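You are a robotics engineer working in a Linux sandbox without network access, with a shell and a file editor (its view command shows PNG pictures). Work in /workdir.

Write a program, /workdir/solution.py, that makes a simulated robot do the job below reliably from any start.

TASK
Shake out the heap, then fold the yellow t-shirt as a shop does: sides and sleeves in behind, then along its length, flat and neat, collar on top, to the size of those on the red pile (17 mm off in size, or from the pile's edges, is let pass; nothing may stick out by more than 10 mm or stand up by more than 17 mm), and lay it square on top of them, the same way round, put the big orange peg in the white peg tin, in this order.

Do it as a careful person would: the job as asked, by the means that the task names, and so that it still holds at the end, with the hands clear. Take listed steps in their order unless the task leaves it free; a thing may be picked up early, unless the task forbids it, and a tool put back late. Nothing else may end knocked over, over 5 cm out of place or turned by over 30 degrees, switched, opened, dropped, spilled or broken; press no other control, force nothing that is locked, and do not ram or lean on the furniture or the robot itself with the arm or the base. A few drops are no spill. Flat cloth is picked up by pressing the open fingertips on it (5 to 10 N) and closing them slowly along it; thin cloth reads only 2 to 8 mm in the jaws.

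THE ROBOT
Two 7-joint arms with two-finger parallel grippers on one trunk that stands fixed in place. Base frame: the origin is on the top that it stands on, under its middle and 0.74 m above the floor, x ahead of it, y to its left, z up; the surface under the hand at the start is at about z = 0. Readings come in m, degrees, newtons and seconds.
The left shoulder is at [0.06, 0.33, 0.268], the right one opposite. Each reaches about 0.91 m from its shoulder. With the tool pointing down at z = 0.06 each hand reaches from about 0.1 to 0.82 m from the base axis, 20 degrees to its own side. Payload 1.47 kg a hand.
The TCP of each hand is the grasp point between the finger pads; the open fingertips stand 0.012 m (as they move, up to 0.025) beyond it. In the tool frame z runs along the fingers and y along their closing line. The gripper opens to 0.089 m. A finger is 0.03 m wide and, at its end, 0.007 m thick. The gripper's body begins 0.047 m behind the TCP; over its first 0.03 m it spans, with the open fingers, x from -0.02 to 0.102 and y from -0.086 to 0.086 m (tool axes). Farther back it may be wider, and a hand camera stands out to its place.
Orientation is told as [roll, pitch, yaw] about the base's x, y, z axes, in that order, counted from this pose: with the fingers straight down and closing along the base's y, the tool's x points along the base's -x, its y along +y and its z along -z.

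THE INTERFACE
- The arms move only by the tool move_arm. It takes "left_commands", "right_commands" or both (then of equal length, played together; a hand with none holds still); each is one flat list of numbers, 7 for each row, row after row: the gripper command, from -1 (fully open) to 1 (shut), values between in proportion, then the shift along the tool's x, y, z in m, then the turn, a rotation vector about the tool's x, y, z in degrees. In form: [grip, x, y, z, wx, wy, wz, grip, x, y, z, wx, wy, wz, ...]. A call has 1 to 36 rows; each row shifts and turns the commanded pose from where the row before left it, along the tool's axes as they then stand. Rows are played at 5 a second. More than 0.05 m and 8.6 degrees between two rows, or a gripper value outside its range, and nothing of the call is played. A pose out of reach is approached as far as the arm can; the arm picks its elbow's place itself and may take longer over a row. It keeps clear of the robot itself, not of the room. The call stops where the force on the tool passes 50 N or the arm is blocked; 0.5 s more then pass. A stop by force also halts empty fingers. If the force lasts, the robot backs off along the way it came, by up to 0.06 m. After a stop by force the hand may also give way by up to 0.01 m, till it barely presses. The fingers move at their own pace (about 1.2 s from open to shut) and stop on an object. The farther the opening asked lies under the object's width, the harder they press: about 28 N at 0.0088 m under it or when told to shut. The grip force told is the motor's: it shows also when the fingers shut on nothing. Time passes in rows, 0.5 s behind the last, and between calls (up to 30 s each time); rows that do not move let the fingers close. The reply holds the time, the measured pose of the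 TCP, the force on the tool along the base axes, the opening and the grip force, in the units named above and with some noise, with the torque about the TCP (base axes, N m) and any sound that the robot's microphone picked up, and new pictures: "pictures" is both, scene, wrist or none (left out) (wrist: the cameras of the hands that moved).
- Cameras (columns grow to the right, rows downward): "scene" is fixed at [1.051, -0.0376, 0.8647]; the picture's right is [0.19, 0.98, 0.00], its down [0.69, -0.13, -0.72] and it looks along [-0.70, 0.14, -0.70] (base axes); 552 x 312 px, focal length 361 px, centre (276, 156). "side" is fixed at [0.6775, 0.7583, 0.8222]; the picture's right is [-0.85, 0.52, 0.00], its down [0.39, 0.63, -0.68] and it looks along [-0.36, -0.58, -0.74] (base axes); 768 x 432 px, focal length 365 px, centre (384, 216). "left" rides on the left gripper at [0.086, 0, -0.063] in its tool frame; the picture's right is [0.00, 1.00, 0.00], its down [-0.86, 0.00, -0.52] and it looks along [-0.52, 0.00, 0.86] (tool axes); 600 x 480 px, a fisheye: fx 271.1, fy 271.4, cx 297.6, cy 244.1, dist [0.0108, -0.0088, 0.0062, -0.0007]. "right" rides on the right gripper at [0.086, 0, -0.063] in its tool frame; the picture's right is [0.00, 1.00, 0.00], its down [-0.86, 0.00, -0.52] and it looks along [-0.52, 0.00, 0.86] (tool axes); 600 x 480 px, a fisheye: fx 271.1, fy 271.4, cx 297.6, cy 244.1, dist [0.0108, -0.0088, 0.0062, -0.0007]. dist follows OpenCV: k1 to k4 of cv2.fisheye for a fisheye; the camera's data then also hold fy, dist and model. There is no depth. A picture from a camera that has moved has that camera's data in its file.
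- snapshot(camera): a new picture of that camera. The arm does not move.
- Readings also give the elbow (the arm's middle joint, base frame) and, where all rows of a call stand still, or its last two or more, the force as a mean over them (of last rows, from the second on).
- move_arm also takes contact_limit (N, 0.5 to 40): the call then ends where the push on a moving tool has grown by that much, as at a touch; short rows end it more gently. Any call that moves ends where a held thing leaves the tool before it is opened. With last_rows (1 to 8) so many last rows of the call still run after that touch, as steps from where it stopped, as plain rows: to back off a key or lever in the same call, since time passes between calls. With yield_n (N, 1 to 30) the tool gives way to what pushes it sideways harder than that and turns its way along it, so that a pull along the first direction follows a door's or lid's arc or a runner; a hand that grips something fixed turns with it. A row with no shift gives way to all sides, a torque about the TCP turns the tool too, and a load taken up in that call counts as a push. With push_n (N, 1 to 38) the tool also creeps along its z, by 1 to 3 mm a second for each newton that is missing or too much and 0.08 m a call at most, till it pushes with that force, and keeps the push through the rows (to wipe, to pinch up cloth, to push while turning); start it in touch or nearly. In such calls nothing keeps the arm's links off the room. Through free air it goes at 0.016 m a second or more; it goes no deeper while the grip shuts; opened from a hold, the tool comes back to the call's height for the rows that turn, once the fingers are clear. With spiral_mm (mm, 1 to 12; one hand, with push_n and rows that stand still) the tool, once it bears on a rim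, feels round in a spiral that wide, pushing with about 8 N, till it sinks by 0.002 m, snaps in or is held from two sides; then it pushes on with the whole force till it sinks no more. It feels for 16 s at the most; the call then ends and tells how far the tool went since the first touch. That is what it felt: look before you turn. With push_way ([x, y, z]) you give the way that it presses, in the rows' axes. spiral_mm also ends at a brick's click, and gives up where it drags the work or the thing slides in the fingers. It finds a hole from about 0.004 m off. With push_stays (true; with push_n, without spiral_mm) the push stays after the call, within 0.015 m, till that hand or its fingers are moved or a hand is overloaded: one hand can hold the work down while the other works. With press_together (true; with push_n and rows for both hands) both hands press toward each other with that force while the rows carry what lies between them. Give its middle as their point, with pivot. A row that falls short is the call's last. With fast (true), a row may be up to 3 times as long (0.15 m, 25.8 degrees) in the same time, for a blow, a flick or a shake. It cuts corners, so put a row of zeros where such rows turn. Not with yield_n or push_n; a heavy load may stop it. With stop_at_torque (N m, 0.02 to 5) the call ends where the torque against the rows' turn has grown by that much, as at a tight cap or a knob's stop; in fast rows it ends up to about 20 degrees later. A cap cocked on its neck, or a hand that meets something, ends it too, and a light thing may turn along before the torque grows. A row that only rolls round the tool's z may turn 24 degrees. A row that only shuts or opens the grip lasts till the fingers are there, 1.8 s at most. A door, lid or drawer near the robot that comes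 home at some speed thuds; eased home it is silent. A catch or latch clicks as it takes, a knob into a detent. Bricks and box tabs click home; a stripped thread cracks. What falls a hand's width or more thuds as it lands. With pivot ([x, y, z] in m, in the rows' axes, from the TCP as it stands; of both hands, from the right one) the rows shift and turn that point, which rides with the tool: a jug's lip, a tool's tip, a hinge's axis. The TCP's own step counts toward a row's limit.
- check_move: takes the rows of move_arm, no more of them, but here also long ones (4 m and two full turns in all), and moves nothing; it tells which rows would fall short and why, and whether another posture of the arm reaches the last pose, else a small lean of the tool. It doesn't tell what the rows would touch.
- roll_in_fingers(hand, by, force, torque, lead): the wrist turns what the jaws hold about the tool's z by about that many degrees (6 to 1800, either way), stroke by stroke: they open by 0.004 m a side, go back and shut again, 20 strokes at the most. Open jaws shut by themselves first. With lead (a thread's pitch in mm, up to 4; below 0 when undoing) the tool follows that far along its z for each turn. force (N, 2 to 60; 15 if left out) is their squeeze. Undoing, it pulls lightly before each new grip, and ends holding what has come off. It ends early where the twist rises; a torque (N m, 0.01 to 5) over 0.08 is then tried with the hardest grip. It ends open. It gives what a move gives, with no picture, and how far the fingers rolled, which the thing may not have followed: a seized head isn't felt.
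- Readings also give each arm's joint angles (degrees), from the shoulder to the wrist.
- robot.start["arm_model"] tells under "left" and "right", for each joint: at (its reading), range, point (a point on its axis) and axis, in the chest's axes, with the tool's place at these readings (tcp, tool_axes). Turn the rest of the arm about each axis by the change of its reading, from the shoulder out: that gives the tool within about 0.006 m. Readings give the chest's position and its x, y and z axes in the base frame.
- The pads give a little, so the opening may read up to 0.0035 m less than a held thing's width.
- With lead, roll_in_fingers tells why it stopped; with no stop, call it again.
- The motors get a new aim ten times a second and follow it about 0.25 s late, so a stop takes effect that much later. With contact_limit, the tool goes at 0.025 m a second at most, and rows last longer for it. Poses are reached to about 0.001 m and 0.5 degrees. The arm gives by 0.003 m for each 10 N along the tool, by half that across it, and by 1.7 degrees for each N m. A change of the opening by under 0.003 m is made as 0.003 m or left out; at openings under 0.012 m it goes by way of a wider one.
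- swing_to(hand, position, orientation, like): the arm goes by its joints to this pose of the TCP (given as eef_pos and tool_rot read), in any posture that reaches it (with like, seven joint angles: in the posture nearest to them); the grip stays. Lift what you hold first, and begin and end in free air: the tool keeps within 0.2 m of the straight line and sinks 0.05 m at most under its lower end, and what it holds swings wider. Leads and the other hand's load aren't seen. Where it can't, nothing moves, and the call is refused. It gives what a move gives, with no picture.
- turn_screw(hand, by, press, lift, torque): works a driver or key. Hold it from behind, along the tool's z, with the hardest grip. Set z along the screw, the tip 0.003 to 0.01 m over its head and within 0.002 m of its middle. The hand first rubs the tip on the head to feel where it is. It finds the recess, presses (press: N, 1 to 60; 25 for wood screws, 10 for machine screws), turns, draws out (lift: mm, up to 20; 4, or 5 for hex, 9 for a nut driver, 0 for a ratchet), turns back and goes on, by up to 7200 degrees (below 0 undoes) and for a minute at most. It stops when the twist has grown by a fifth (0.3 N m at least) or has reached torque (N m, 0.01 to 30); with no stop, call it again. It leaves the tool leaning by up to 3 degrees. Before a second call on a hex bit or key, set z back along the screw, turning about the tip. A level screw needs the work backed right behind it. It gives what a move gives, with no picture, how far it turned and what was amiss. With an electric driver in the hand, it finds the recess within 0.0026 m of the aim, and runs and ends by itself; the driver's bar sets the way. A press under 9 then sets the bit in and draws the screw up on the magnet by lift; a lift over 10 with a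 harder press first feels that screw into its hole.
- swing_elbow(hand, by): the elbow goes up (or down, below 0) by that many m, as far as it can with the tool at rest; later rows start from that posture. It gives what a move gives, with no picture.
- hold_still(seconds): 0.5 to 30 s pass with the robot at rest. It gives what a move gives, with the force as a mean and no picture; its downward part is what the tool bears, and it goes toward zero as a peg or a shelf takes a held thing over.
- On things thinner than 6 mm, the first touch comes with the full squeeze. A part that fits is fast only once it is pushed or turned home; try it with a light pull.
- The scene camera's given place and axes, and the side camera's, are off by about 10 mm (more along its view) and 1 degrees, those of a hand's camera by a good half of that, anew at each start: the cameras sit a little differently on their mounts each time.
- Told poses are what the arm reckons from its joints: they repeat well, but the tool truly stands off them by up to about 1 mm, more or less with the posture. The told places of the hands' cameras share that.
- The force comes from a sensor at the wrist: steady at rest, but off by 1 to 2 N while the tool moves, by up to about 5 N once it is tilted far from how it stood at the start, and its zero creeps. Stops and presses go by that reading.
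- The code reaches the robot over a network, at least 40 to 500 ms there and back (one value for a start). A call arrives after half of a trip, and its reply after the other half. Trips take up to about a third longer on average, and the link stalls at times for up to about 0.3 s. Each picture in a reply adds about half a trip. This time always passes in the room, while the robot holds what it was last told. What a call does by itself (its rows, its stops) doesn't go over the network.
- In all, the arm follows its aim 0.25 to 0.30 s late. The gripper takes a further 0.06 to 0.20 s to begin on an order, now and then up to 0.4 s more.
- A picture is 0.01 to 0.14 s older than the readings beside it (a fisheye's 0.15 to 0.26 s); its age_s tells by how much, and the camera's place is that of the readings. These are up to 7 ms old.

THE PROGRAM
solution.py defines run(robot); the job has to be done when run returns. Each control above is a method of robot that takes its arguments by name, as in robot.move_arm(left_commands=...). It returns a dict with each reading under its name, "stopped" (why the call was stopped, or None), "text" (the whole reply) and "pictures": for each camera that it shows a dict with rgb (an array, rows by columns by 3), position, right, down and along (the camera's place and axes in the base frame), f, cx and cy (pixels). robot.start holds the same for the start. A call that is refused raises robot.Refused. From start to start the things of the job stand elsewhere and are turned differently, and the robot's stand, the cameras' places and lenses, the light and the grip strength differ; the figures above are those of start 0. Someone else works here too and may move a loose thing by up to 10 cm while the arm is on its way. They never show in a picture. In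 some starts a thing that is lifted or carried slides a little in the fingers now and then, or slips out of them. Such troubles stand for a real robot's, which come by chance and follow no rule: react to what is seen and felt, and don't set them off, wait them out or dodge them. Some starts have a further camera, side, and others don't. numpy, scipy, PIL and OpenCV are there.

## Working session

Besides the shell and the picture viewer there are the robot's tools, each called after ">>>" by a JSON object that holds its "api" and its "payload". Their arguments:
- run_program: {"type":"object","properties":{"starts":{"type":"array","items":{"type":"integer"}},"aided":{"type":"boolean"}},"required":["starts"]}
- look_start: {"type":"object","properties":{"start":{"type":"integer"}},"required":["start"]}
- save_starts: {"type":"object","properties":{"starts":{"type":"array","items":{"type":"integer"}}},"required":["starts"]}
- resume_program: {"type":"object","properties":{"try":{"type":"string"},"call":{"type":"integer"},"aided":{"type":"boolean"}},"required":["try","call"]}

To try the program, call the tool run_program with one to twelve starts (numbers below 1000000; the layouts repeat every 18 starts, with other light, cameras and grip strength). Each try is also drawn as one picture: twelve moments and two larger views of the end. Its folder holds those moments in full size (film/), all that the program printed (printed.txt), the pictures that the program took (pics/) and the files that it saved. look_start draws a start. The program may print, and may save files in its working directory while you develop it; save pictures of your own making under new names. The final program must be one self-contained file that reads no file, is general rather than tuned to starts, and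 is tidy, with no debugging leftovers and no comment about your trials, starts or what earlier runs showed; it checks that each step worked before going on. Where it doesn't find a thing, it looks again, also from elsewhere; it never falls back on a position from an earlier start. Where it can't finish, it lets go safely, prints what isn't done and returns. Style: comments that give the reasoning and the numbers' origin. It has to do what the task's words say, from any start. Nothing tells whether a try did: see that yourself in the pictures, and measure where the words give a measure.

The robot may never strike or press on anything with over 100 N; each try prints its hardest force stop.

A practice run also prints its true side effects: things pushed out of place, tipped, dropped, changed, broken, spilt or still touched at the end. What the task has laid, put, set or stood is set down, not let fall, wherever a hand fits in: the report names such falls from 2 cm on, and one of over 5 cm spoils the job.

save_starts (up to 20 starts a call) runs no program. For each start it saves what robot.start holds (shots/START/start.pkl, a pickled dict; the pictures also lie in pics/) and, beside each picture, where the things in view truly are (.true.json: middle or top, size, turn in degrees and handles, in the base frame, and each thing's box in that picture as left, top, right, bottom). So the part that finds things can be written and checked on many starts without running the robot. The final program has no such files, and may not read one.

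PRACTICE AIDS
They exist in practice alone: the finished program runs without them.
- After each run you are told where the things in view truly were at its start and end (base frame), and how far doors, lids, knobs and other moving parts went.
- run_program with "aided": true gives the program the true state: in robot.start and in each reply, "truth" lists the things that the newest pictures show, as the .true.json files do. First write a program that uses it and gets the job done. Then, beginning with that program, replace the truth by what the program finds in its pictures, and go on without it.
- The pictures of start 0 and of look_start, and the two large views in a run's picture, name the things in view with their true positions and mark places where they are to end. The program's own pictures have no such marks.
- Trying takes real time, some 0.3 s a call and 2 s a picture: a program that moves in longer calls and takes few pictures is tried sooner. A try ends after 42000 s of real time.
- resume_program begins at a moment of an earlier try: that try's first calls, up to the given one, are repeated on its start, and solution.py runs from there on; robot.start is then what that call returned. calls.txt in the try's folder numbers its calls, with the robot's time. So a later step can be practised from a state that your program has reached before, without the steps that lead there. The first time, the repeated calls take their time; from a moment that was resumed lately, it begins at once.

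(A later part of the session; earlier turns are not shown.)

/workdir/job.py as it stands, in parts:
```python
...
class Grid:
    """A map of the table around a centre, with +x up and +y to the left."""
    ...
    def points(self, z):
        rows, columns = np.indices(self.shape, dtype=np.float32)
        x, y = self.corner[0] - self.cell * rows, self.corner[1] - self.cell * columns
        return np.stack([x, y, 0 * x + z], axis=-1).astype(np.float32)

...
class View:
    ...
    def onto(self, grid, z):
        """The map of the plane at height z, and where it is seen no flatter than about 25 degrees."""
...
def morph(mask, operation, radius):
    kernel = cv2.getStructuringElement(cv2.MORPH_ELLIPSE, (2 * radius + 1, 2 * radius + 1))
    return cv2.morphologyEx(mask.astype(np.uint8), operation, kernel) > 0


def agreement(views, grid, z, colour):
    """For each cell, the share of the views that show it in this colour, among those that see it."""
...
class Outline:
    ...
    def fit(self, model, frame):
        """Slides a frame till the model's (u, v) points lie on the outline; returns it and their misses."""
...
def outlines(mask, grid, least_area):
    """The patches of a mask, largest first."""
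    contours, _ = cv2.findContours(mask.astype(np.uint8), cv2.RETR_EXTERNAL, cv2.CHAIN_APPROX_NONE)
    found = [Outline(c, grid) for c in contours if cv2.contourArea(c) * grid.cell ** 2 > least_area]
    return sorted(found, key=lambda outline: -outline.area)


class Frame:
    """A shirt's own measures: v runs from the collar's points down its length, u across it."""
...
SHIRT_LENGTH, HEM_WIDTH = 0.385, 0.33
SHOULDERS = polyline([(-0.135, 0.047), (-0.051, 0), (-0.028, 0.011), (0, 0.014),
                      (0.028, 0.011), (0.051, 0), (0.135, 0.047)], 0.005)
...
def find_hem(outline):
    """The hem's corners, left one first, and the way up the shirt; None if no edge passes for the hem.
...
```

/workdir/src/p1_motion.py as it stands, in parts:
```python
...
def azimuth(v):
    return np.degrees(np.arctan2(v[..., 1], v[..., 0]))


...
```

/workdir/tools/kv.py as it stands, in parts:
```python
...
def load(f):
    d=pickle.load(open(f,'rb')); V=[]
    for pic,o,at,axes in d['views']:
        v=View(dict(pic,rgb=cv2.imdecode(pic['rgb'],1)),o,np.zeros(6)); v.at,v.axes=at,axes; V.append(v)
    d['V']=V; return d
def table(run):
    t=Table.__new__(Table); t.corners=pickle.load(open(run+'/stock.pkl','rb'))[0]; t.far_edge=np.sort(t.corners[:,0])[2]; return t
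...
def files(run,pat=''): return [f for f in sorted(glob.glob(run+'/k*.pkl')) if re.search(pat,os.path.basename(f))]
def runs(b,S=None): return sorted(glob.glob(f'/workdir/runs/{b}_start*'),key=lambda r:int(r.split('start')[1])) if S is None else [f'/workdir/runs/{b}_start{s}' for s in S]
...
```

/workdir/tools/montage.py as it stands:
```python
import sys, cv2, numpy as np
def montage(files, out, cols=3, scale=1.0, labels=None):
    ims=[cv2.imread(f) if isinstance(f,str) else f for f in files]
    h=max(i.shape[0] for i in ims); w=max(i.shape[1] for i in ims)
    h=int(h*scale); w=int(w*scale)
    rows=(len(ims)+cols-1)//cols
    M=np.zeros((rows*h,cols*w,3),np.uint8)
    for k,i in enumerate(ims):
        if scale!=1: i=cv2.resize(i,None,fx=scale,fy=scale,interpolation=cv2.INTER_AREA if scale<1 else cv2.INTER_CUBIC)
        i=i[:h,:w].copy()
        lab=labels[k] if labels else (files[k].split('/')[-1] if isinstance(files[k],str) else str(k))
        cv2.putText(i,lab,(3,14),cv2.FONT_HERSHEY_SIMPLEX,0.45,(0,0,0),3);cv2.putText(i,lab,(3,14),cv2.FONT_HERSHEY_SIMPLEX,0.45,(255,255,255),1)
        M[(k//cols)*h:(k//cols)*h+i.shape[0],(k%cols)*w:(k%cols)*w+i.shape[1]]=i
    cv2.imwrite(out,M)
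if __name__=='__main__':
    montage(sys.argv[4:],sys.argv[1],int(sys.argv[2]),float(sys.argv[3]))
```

View /workdir/view/a.png

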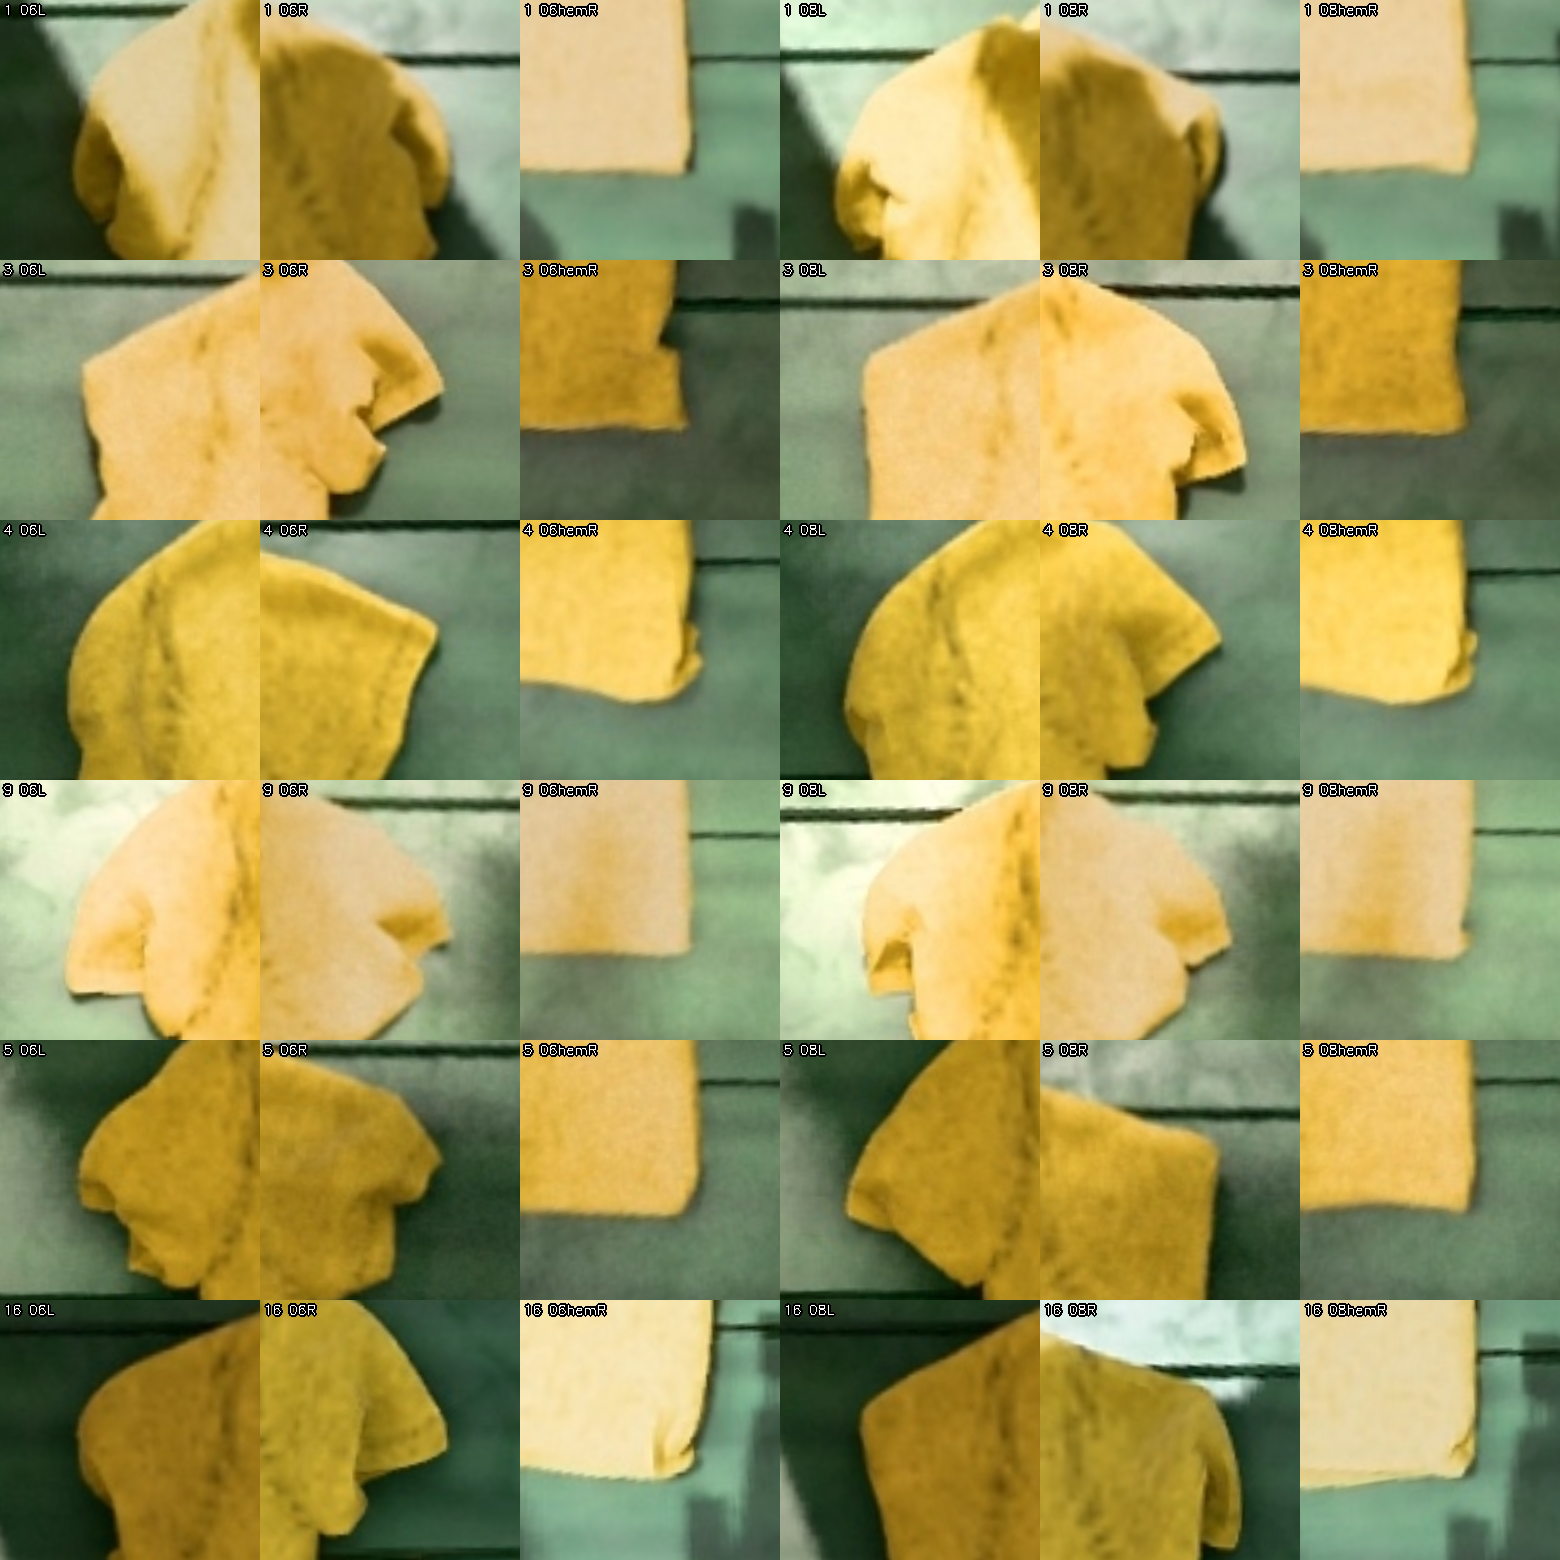

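```bash
cd /workdir && python3 - <<'E'
import cv2,sys,json; sys.path.insert(0,'tools')
from montage import montage
P='runs/013_start7/pics/'
def c(n,x,y,r=55): return cv2.resize(cv2.imread(P+n+'.png')[y-r:y+r,x-r:x+r],(500,500),interpolation=cv2.INTER_CUBIC)
montage([c('064_left',300,270),c('065_left',305,220),c('068_right',292,275),c('069_right',305,200),c('069_right',80,300),c('071_left',300,270,130)],'view/a.png',3,1.0,list('abcdef'))
t=[t for t in json.load(open('shots/0/pics/000_side.true.json'))['things'] if 'yellow' in t['name'] or 'red' in t['name']]
for x in t: print(x)
E
```

```text
{'name': 'yellow t-shirt', 'centre': [0.572, 0.541, 0.032], 'corners': [[0.634, 0.43, 0.008], [0.676, 0.51, 0.002], [0.489, 0.631, 0.004], [0.466, 0.579, 0.004]], 'top_z': 0.111, 'own_corners': [[0.494, 0.527, 0.001], [0.565, 0.544, 0.001], [0.633, 0.45, 0.001], [0.508, 0.611, 0.001]], 'lies_open': 0.2, 'neck': [0.658, 0.529, 0.005], 'box': [323, 352, 436, 432]}
{'name': 'folded red t-shirt', 'centre': [0.24, 0.526, 0.031], 'size': [0.189, 0.229, 0.021], 'yaw': -110.0, 'tilt': 0, 'foot_top_z': [0.021, 0.042], 'box': [443, 269, 551, 350]}
{'name': 'folded red t-shirt', 'centre': [0.236, 0.533, 0.01], 'size': [0.189, 0.229, 0.021], 'yaw': -112.0, 'tilt': 0, 'foot_top_z': [0.0, 0.021], 'box': [445, 301, 552, 354]}
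```

View /workdir/view/a.png

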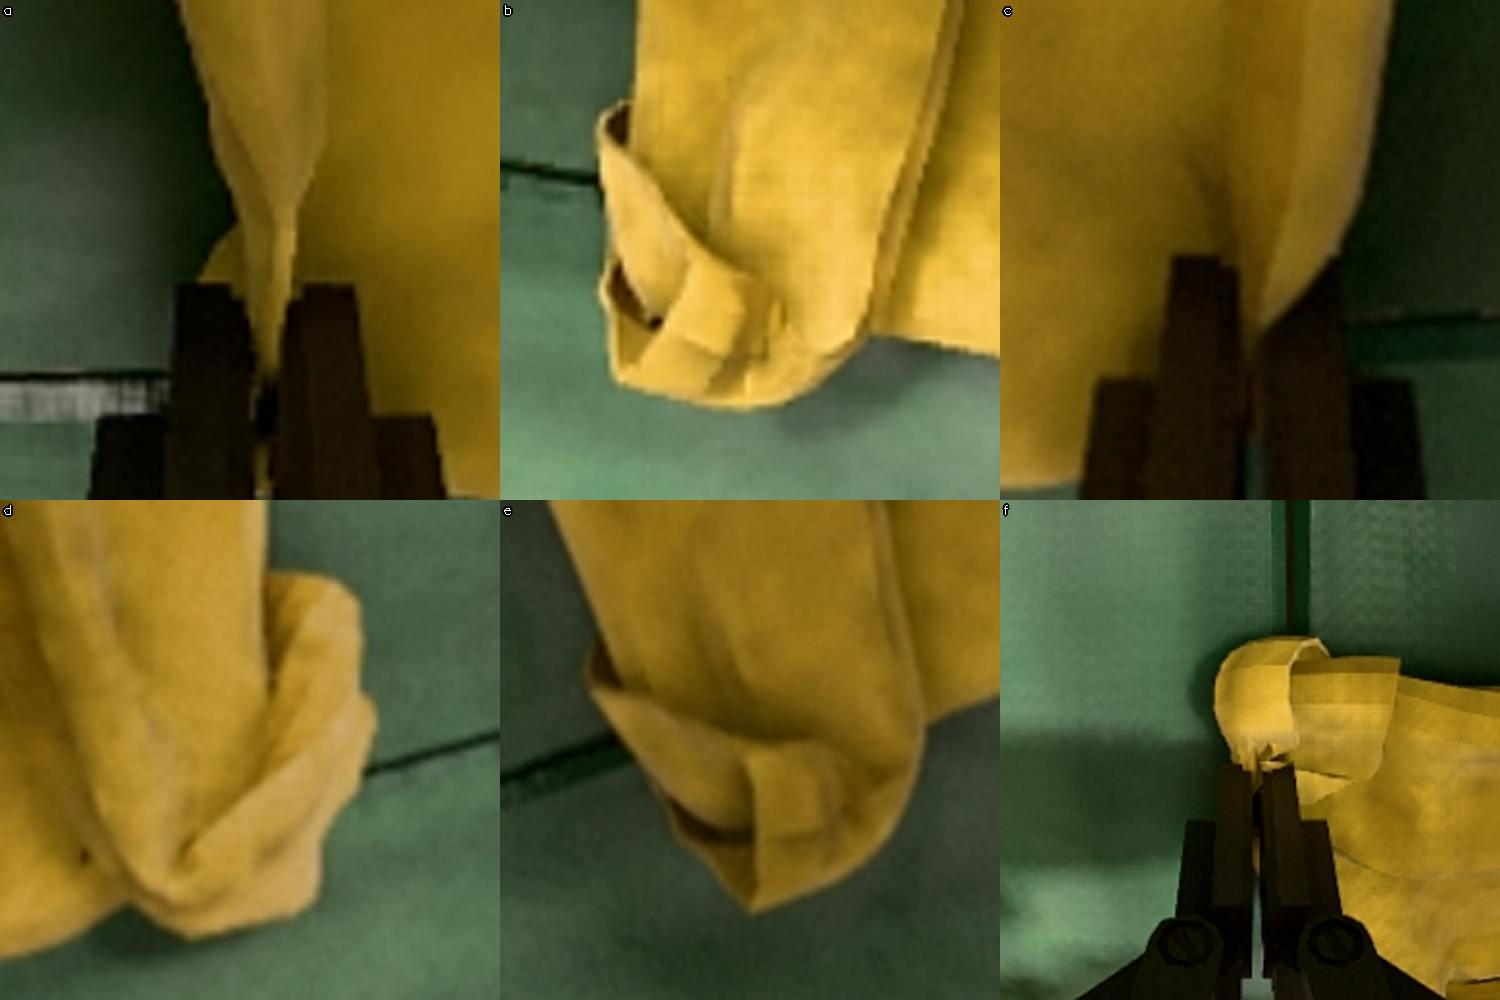

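```bash
cd /workdir && python3 - <<'E'
import sys; sys.path.insert(0,'/workdir/tools')
from kv import *
ims=[];lab=[]
for r in runs('013'):
  s=r.split('start')[1]
  for n,f in enumerate(files(r,'k0[5-8]_spread')):
    d=load(f); g=Grid(d['centre'],np.array([.36,.42]),.0015)
    seen=sum(v.onto(g,.004)[1] for v in d['V'])>0
    m=agreement(d['V'],g,.004,yellow)>.85
    idx=ndimage.distance_transform_edt(~seen,return_distances=False,return_indices=True); m=m[tuple(idx)]
    m&=g.points(0)[...,0]<table(r).far_edge-.004
    o=outlines(morph(morph(m,cv2.MORPH_CLOSE,2),cv2.MORPH_OPEN,2),g,.008)[0]
    if o.area<.115: continue
    h=find_hem(o)
    if not h: print(s,f[-14:-11],'no hem'); continue
    c,inw=h; mid=c.mean(0); top,miss=o.fit(SHOULDERS,Frame(mid+inw*SHIRT_LENGTH,-inw))
    sides=[]
    for k in c:
        P=o.points; sel=(abs(P[:,1]-k[1])<.05)&(P[:,0]>k[0]+.03)&(P[:,0]<k[0]+.15); sides.append(np.degrees(np.arctan(np.polyfit(P[sel,0],P[sel,1],1)[0])))
    print(s,f[-14:-11],'hem az %.1f width %.3f | sides %.1f %.1f | axis %.1f len %.3f | shoulders %.1f miss %.4f %.4f'%(azimuth(inw),np.linalg.norm(c[0]-c[1]),*sides,azimuth(top.origin-mid),np.linalg.norm(top.origin-mid),azimuth(-top.down),miss.mean(),miss.max()), 'collar x %.3f'%top.origin[0])
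E
for s in 2 4 5 14 9; do echo $s; grep -A3 "lay_by_hem/take" runs/013_start$s/log.txt | grep -E "^ +[lr] " | cut -c1-90; done
```

```text
0 k06 hem az 0.1 width 0.319 | sides -0.9 1.5 | axis 1.1 len 0.392 | shoulders -0.2 miss 0.0022 0.0057 collar x 0.599
0 k07 hem az -0.2 width 0.315 | sides -1.2 0.7 | axis 0.7 len 0.393 | shoulders -1.5 miss 0.0027 0.0106 collar x 0.598
0 k08 hem az 1.3 width 0.320 | sides 0.6 2.2 | axis 1.7 len 0.392 | shoulders 0.2 miss 0.0021 0.0069 collar x 0.600
1 k06 hem az 1.9 width 0.310 | sides 2.6 3.6 | axis 4.7 len 0.423 | shoulders 4.0 miss 0.0030 0.0109 collar x 0.628
1 k07 hem az -0.9 width 0.313 | sides 1.5 0.8 | axis 2.5 len 0.424 | shoulders 3.4 miss 0.0022 0.0058 collar x 0.631
1 k08 hem az 0.8 width 0.319 | sides 1.2 2.5 | axis 2.9 len 0.420 | shoulders 4.3 miss 0.0022 0.0088 collar x 0.631
2 k05 hem az -1.7 width 0.313 | sides 2.3 2.8 | axis 3.2 len 0.401 | shoulders 2.8 miss 0.0023 0.0080 collar x 0.604
2 k06 hem az -0.5 width 0.316 | sides 3.7 4.2 | axis 4.7 len 0.401 | shoulders 3.6 miss 0.0020 0.0062 collar x 0.610
2 k07 hem az -0.8 width 0.314 | sides 3.9 3.5 | axis 3.9 len 0.400 | shoulders 4.0 miss 0.0023 0.0053 collar x 0.610
3 k06 hem az 0.3 width 0.314 | sides 1.0 -0.9 | axis 4.7 len 0.412 | shoulders 2.1 miss 0.0024 0.0073 collar x 0.614
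3 k07 hem az 0.4 width 0.318 | sides 1.8 0.3 | axis 3.9 len 0.409 | shoulders 2.4 miss 0.0025 0.0064 collar x 0.617
3 k08 hem az -0.8 width 0.315 | sides -1.0 -1.6 | axis 0.9 len 0.416 | shoulders -0.4 miss 0.0026 0.0099 collar x 0.625
4 k06 hem az -0.7 width 0.309 | sides 7.1 6.5 | axis -7.2 len 0.396 | shoulders -8.5 miss 0.0046 0.0160 collar x 0.596
4 k07 hem az -0.7 width 0.314 | sides 8.9 8.0 | axis -9.1 len 0.393 | shoulders -12.6 miss 0.0030 0.0119 collar x 0.594
4 k08 no hem
5 k06 hem az 0.1 width 0.310 | sides 4.6 6.2 | axis 5.3 len 0.414 | shoulders 5.0 miss 0.0021 0.0068 collar x 0.614
5 k07 hem az -0.0 width 0.308 | sides 5.0 5.1 | axis 5.3 len 0.414 | shoulders 5.9 miss 0.0025 0.0070 collar x 0.619
5 k08 hem az 0.6 width 0.309 | sides 5.0 6.2 | axis 5.6 len 0.418 | shoulders 5.7 miss 0.0023 0.0061 collar x 0.617
7 k06 hem az -0.4 width 0.311 | sides -4.7 -4.3 | axis -4.1 len 0.392 | shoulders -5.5 miss 0.0031 0.0078 collar x 0.598
7 k07 hem az 1.5 width 0.311 | sides -4.1 -3.7 | axis -4.0 len 0.391 | shoulders -5.6 miss 0.0030 0.0080 collar x 0.595
8 k06 hem az 1.8 width 0.321 | sides 5.9 6.1 | axis 6.2 len 0.421 | shoulders 4.3 miss 0.0040 0.0192 collar x 0.625
8 k07 hem az -0.7 width 0.320 | sides 2.8 2.1 | axis 3.1 len 0.420 | shoulders -0.8 miss 0.0035 0.0128 collar x 0.628
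8 k08 hem az -0.3 width 0.319 | sides 3.6 2.7 | axis 3.9 len 0.423 | shoulders 1.5 miss 0.0026 0.0092 collar x 0.632
9 k06 hem az 2.0 width 0.304 | sides 0.6 3.7 | axis 4.4 len 0.422 | shoulders 2.7 miss 0.0029 0.0094 collar x 0.623
9 k07 no hem
9 k08 hem az 0.3 width 0.303 | sides -2.9 -0.6 | axis 0.4 len 0.429 | shoulders -1.5 miss 0.0035 0.0105 collar x 0.633
14 k05 hem az -1.0 width 0.309 | sides 4.8 6.5 | axis 6.0 len 0.408 | shoulders 3.6 miss 0.0041 0.0153 collar x 0.608
14 k06 hem az -0.8 width 0.309 | sides 8.0 6.4 | axis 7.1 len 0.414 | shoulders 8.0 miss 0.0024 0.0066 collar x 0.614
14 k07 hem az -0.2 width 0.311 | sides 7.8 5.8 | axis 6.8 len 0.413 | shoulders 7.7 miss 0.0028 0.0096 collar x 0.614
15 k06 hem az 2.5 width 0.313 | sides 3.1 6.2 | axis 8.4 len 0.414 | shoulders 6.9 miss 0.0023 0.0085 collar x 0.614
15 k07 hem az -0.3 width 0.312 | sides 1.6 3.3 | axis 4.8 len 0.414 | shoulders 3.7 miss 0.0027 0.0089 collar x 0.619
15 k08 hem az 0.6 width 0.316 | sides 1.7 3.7 | axis 4.7 len 0.416 | shoulders 4.0 miss 0.0031 0.0137 collar x 0.621
16 k06 hem az -2.0 width 0.295 | sides -0.5 -2.9 | axis -1.6 len 0.420 | shoulders -2.1 miss 0.0026 0.0073 collar x 0.618
16 k07 hem az -1.0 width 0.296 | sides 0.2 0.9 | axis -1.5 len 0.413 | shoulders -6.8 miss 0.0043 0.0189 collar x 0.613
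16 k08 hem az 0.8 width 0.304 | sides 4.8 1.5 | axis 2.7 len 0.420 | shoulders 1.9 miss 0.0026 0.0072 collar x 0.625
2
      l [0.305 0.174 0.007] yaw 89 lean [0. 0.] F [-0.2, -0.2, 0.3] o 0.004 q [48, -8, -18
      r [ 0.299 -0.102  0.007] yaw -91 lean [0. 0.] F [0.1, 0.3, 0.5] o 0.004 q [58, -1, -
      l [0.229 0.172 0.006] yaw 88 lean [ 0. -0.] F [-0.2, -0.6, 1.2] o 0.0036 q [50, -21,
      r [ 0.22  -0.105  0.006] yaw -91 lean [ 0. -0.] F [-0.3, 0.2, 0.6] o 0.0036 q [61, -
      l [0.229 0.177 0.007] yaw 90 lean [0. 0.] F [0.2, 0.1, 0.7] o 0.0036 q [51, -22, -13
      r [ 0.228 -0.101  0.007] yaw -90 lean [-0. -0.] F [-0.4, 0.2, 1.0] o 0.0036 q [60, -
4
      l [0.313 0.087 0.007] yaw 86 lean [-0.  0.] F [-0.4, -0.5, 1.1] o 0.0044 q [77, 3, -
      r [ 0.293 -0.18   0.007] yaw -94 lean [-0.  0.] F [0.3, 0.5, 2.2] o 0.004 q [33, -10
      l [0.226 0.14  0.006] yaw 91 lean [0. 0.] F [-0.4, -0.4, 0.4] o 0.0044 q [72, -17, -
      r [ 0.227 -0.137  0.007] yaw -89 lean [ 0. -0.] F [0.2, 0.2, 0.6] o 0.0036 q [41, -1
      l [0.227 0.138 0.008] yaw 89 lean [-0.  0.] F [-0.2, -0.3, 0.1] o 0.004 q [76, -17, 
      r [ 0.224 -0.142  0.007] yaw -91 lean [ 0. -0.] F [0.2, -0.1, 0.4] o 0.0036 q [39, -
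5
      l [0.312 0.127 0.007] yaw 84 lean [-0.  0.] F [0.3, -0.2, 0.1] o 0.0035 q [6, -2, 33
      r [ 0.286 -0.143  0.005] yaw -96 lean [0. 0.] F [-0.3, -0.3, 0.1] o 0.0035 q [50, -7
      l [0.222 0.139 0.007] yaw 90 lean [0. 0.] F [0.2, 0.2, -0.2] o 0.0041 q [20, -18, 38
      r [ 0.223 -0.137  0.007] yaw -90 lean [-0. -0.] F [0.0, -0.3, -0.2] o 0.0035 q [55, 
      l [0.227 0.137 0.006] yaw 90 lean [ 0. -0.] F [0.0, 0.1, 0.3] o 0.0041 q [20, -17, 3
      r [ 0.225 -0.133  0.006] yaw -90 lean [-0.  0.] F [-0.1, -0.4, 0.1] o 0.0032 q [54, 
14
      l [0.301 0.191 0.006] yaw 88 lean [-0. -0.] F [-0.1, -0.2, 0.8] o 0.004 q [56, -11, 
      r [ 0.289 -0.082  0.006] yaw -92 lean [-0.  0.] F [0.4, -0.1, 0.1] o 0.0043 q [59, 0
      l [0.224 0.226 0.007] yaw 89 lean [-4.  2.] F [-0.1, -0.5, 0.7] o 0.004 q [46, -28, 
      r [ 0.22  -0.048  0.006] yaw -91 lean [-0. -0.] F [0.1, 0.2, -0.2] o 0.004 q [61, -2
      l [0.224 0.219 0.006] yaw 89 lean [-3.  2.] F [0.2, -0.8, 1.7] o 0.004 q [43, -27, -
      r [ 0.222 -0.058  0.008] yaw -90 lean [-0.  0.] F [0.2, 0.1, 0.4] o 0.0036 q [64, -3
9
      l [0.303 0.103 0.006] yaw 87 lean [ 0. -0.] F [0.4, -0.3, 0.3] o 0.0036 q [24, -1, 1
      r [ 0.29  -0.165  0.006] yaw -93 lean [-0.  0.] F [-0.1, 0.4, 0.5] o 0.0036 q [29, -
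      l [0.217 0.134 0.007] yaw 92 lean [0. 0.] F [0.0, -0.2, 0.3] o 0.0036 q [34, -16, 23
      r [ 0.228 -0.138  0.006] yaw -88 lean [-0.  0.] F [0.0, 0.4, -0.3] o 0.0039 q [36, -
      l [0.218 0.131 0.006] yaw 91 lean [-0. -0.] F [-0.3, -0.1, 1.6] o 0.0031 q [34, -16,
      r [ 0.225 -0.136  0.006] yaw -89 lean [0. 0.] F [0.0, 0.5, -0.1] o 0.0036 q [36, -15
```

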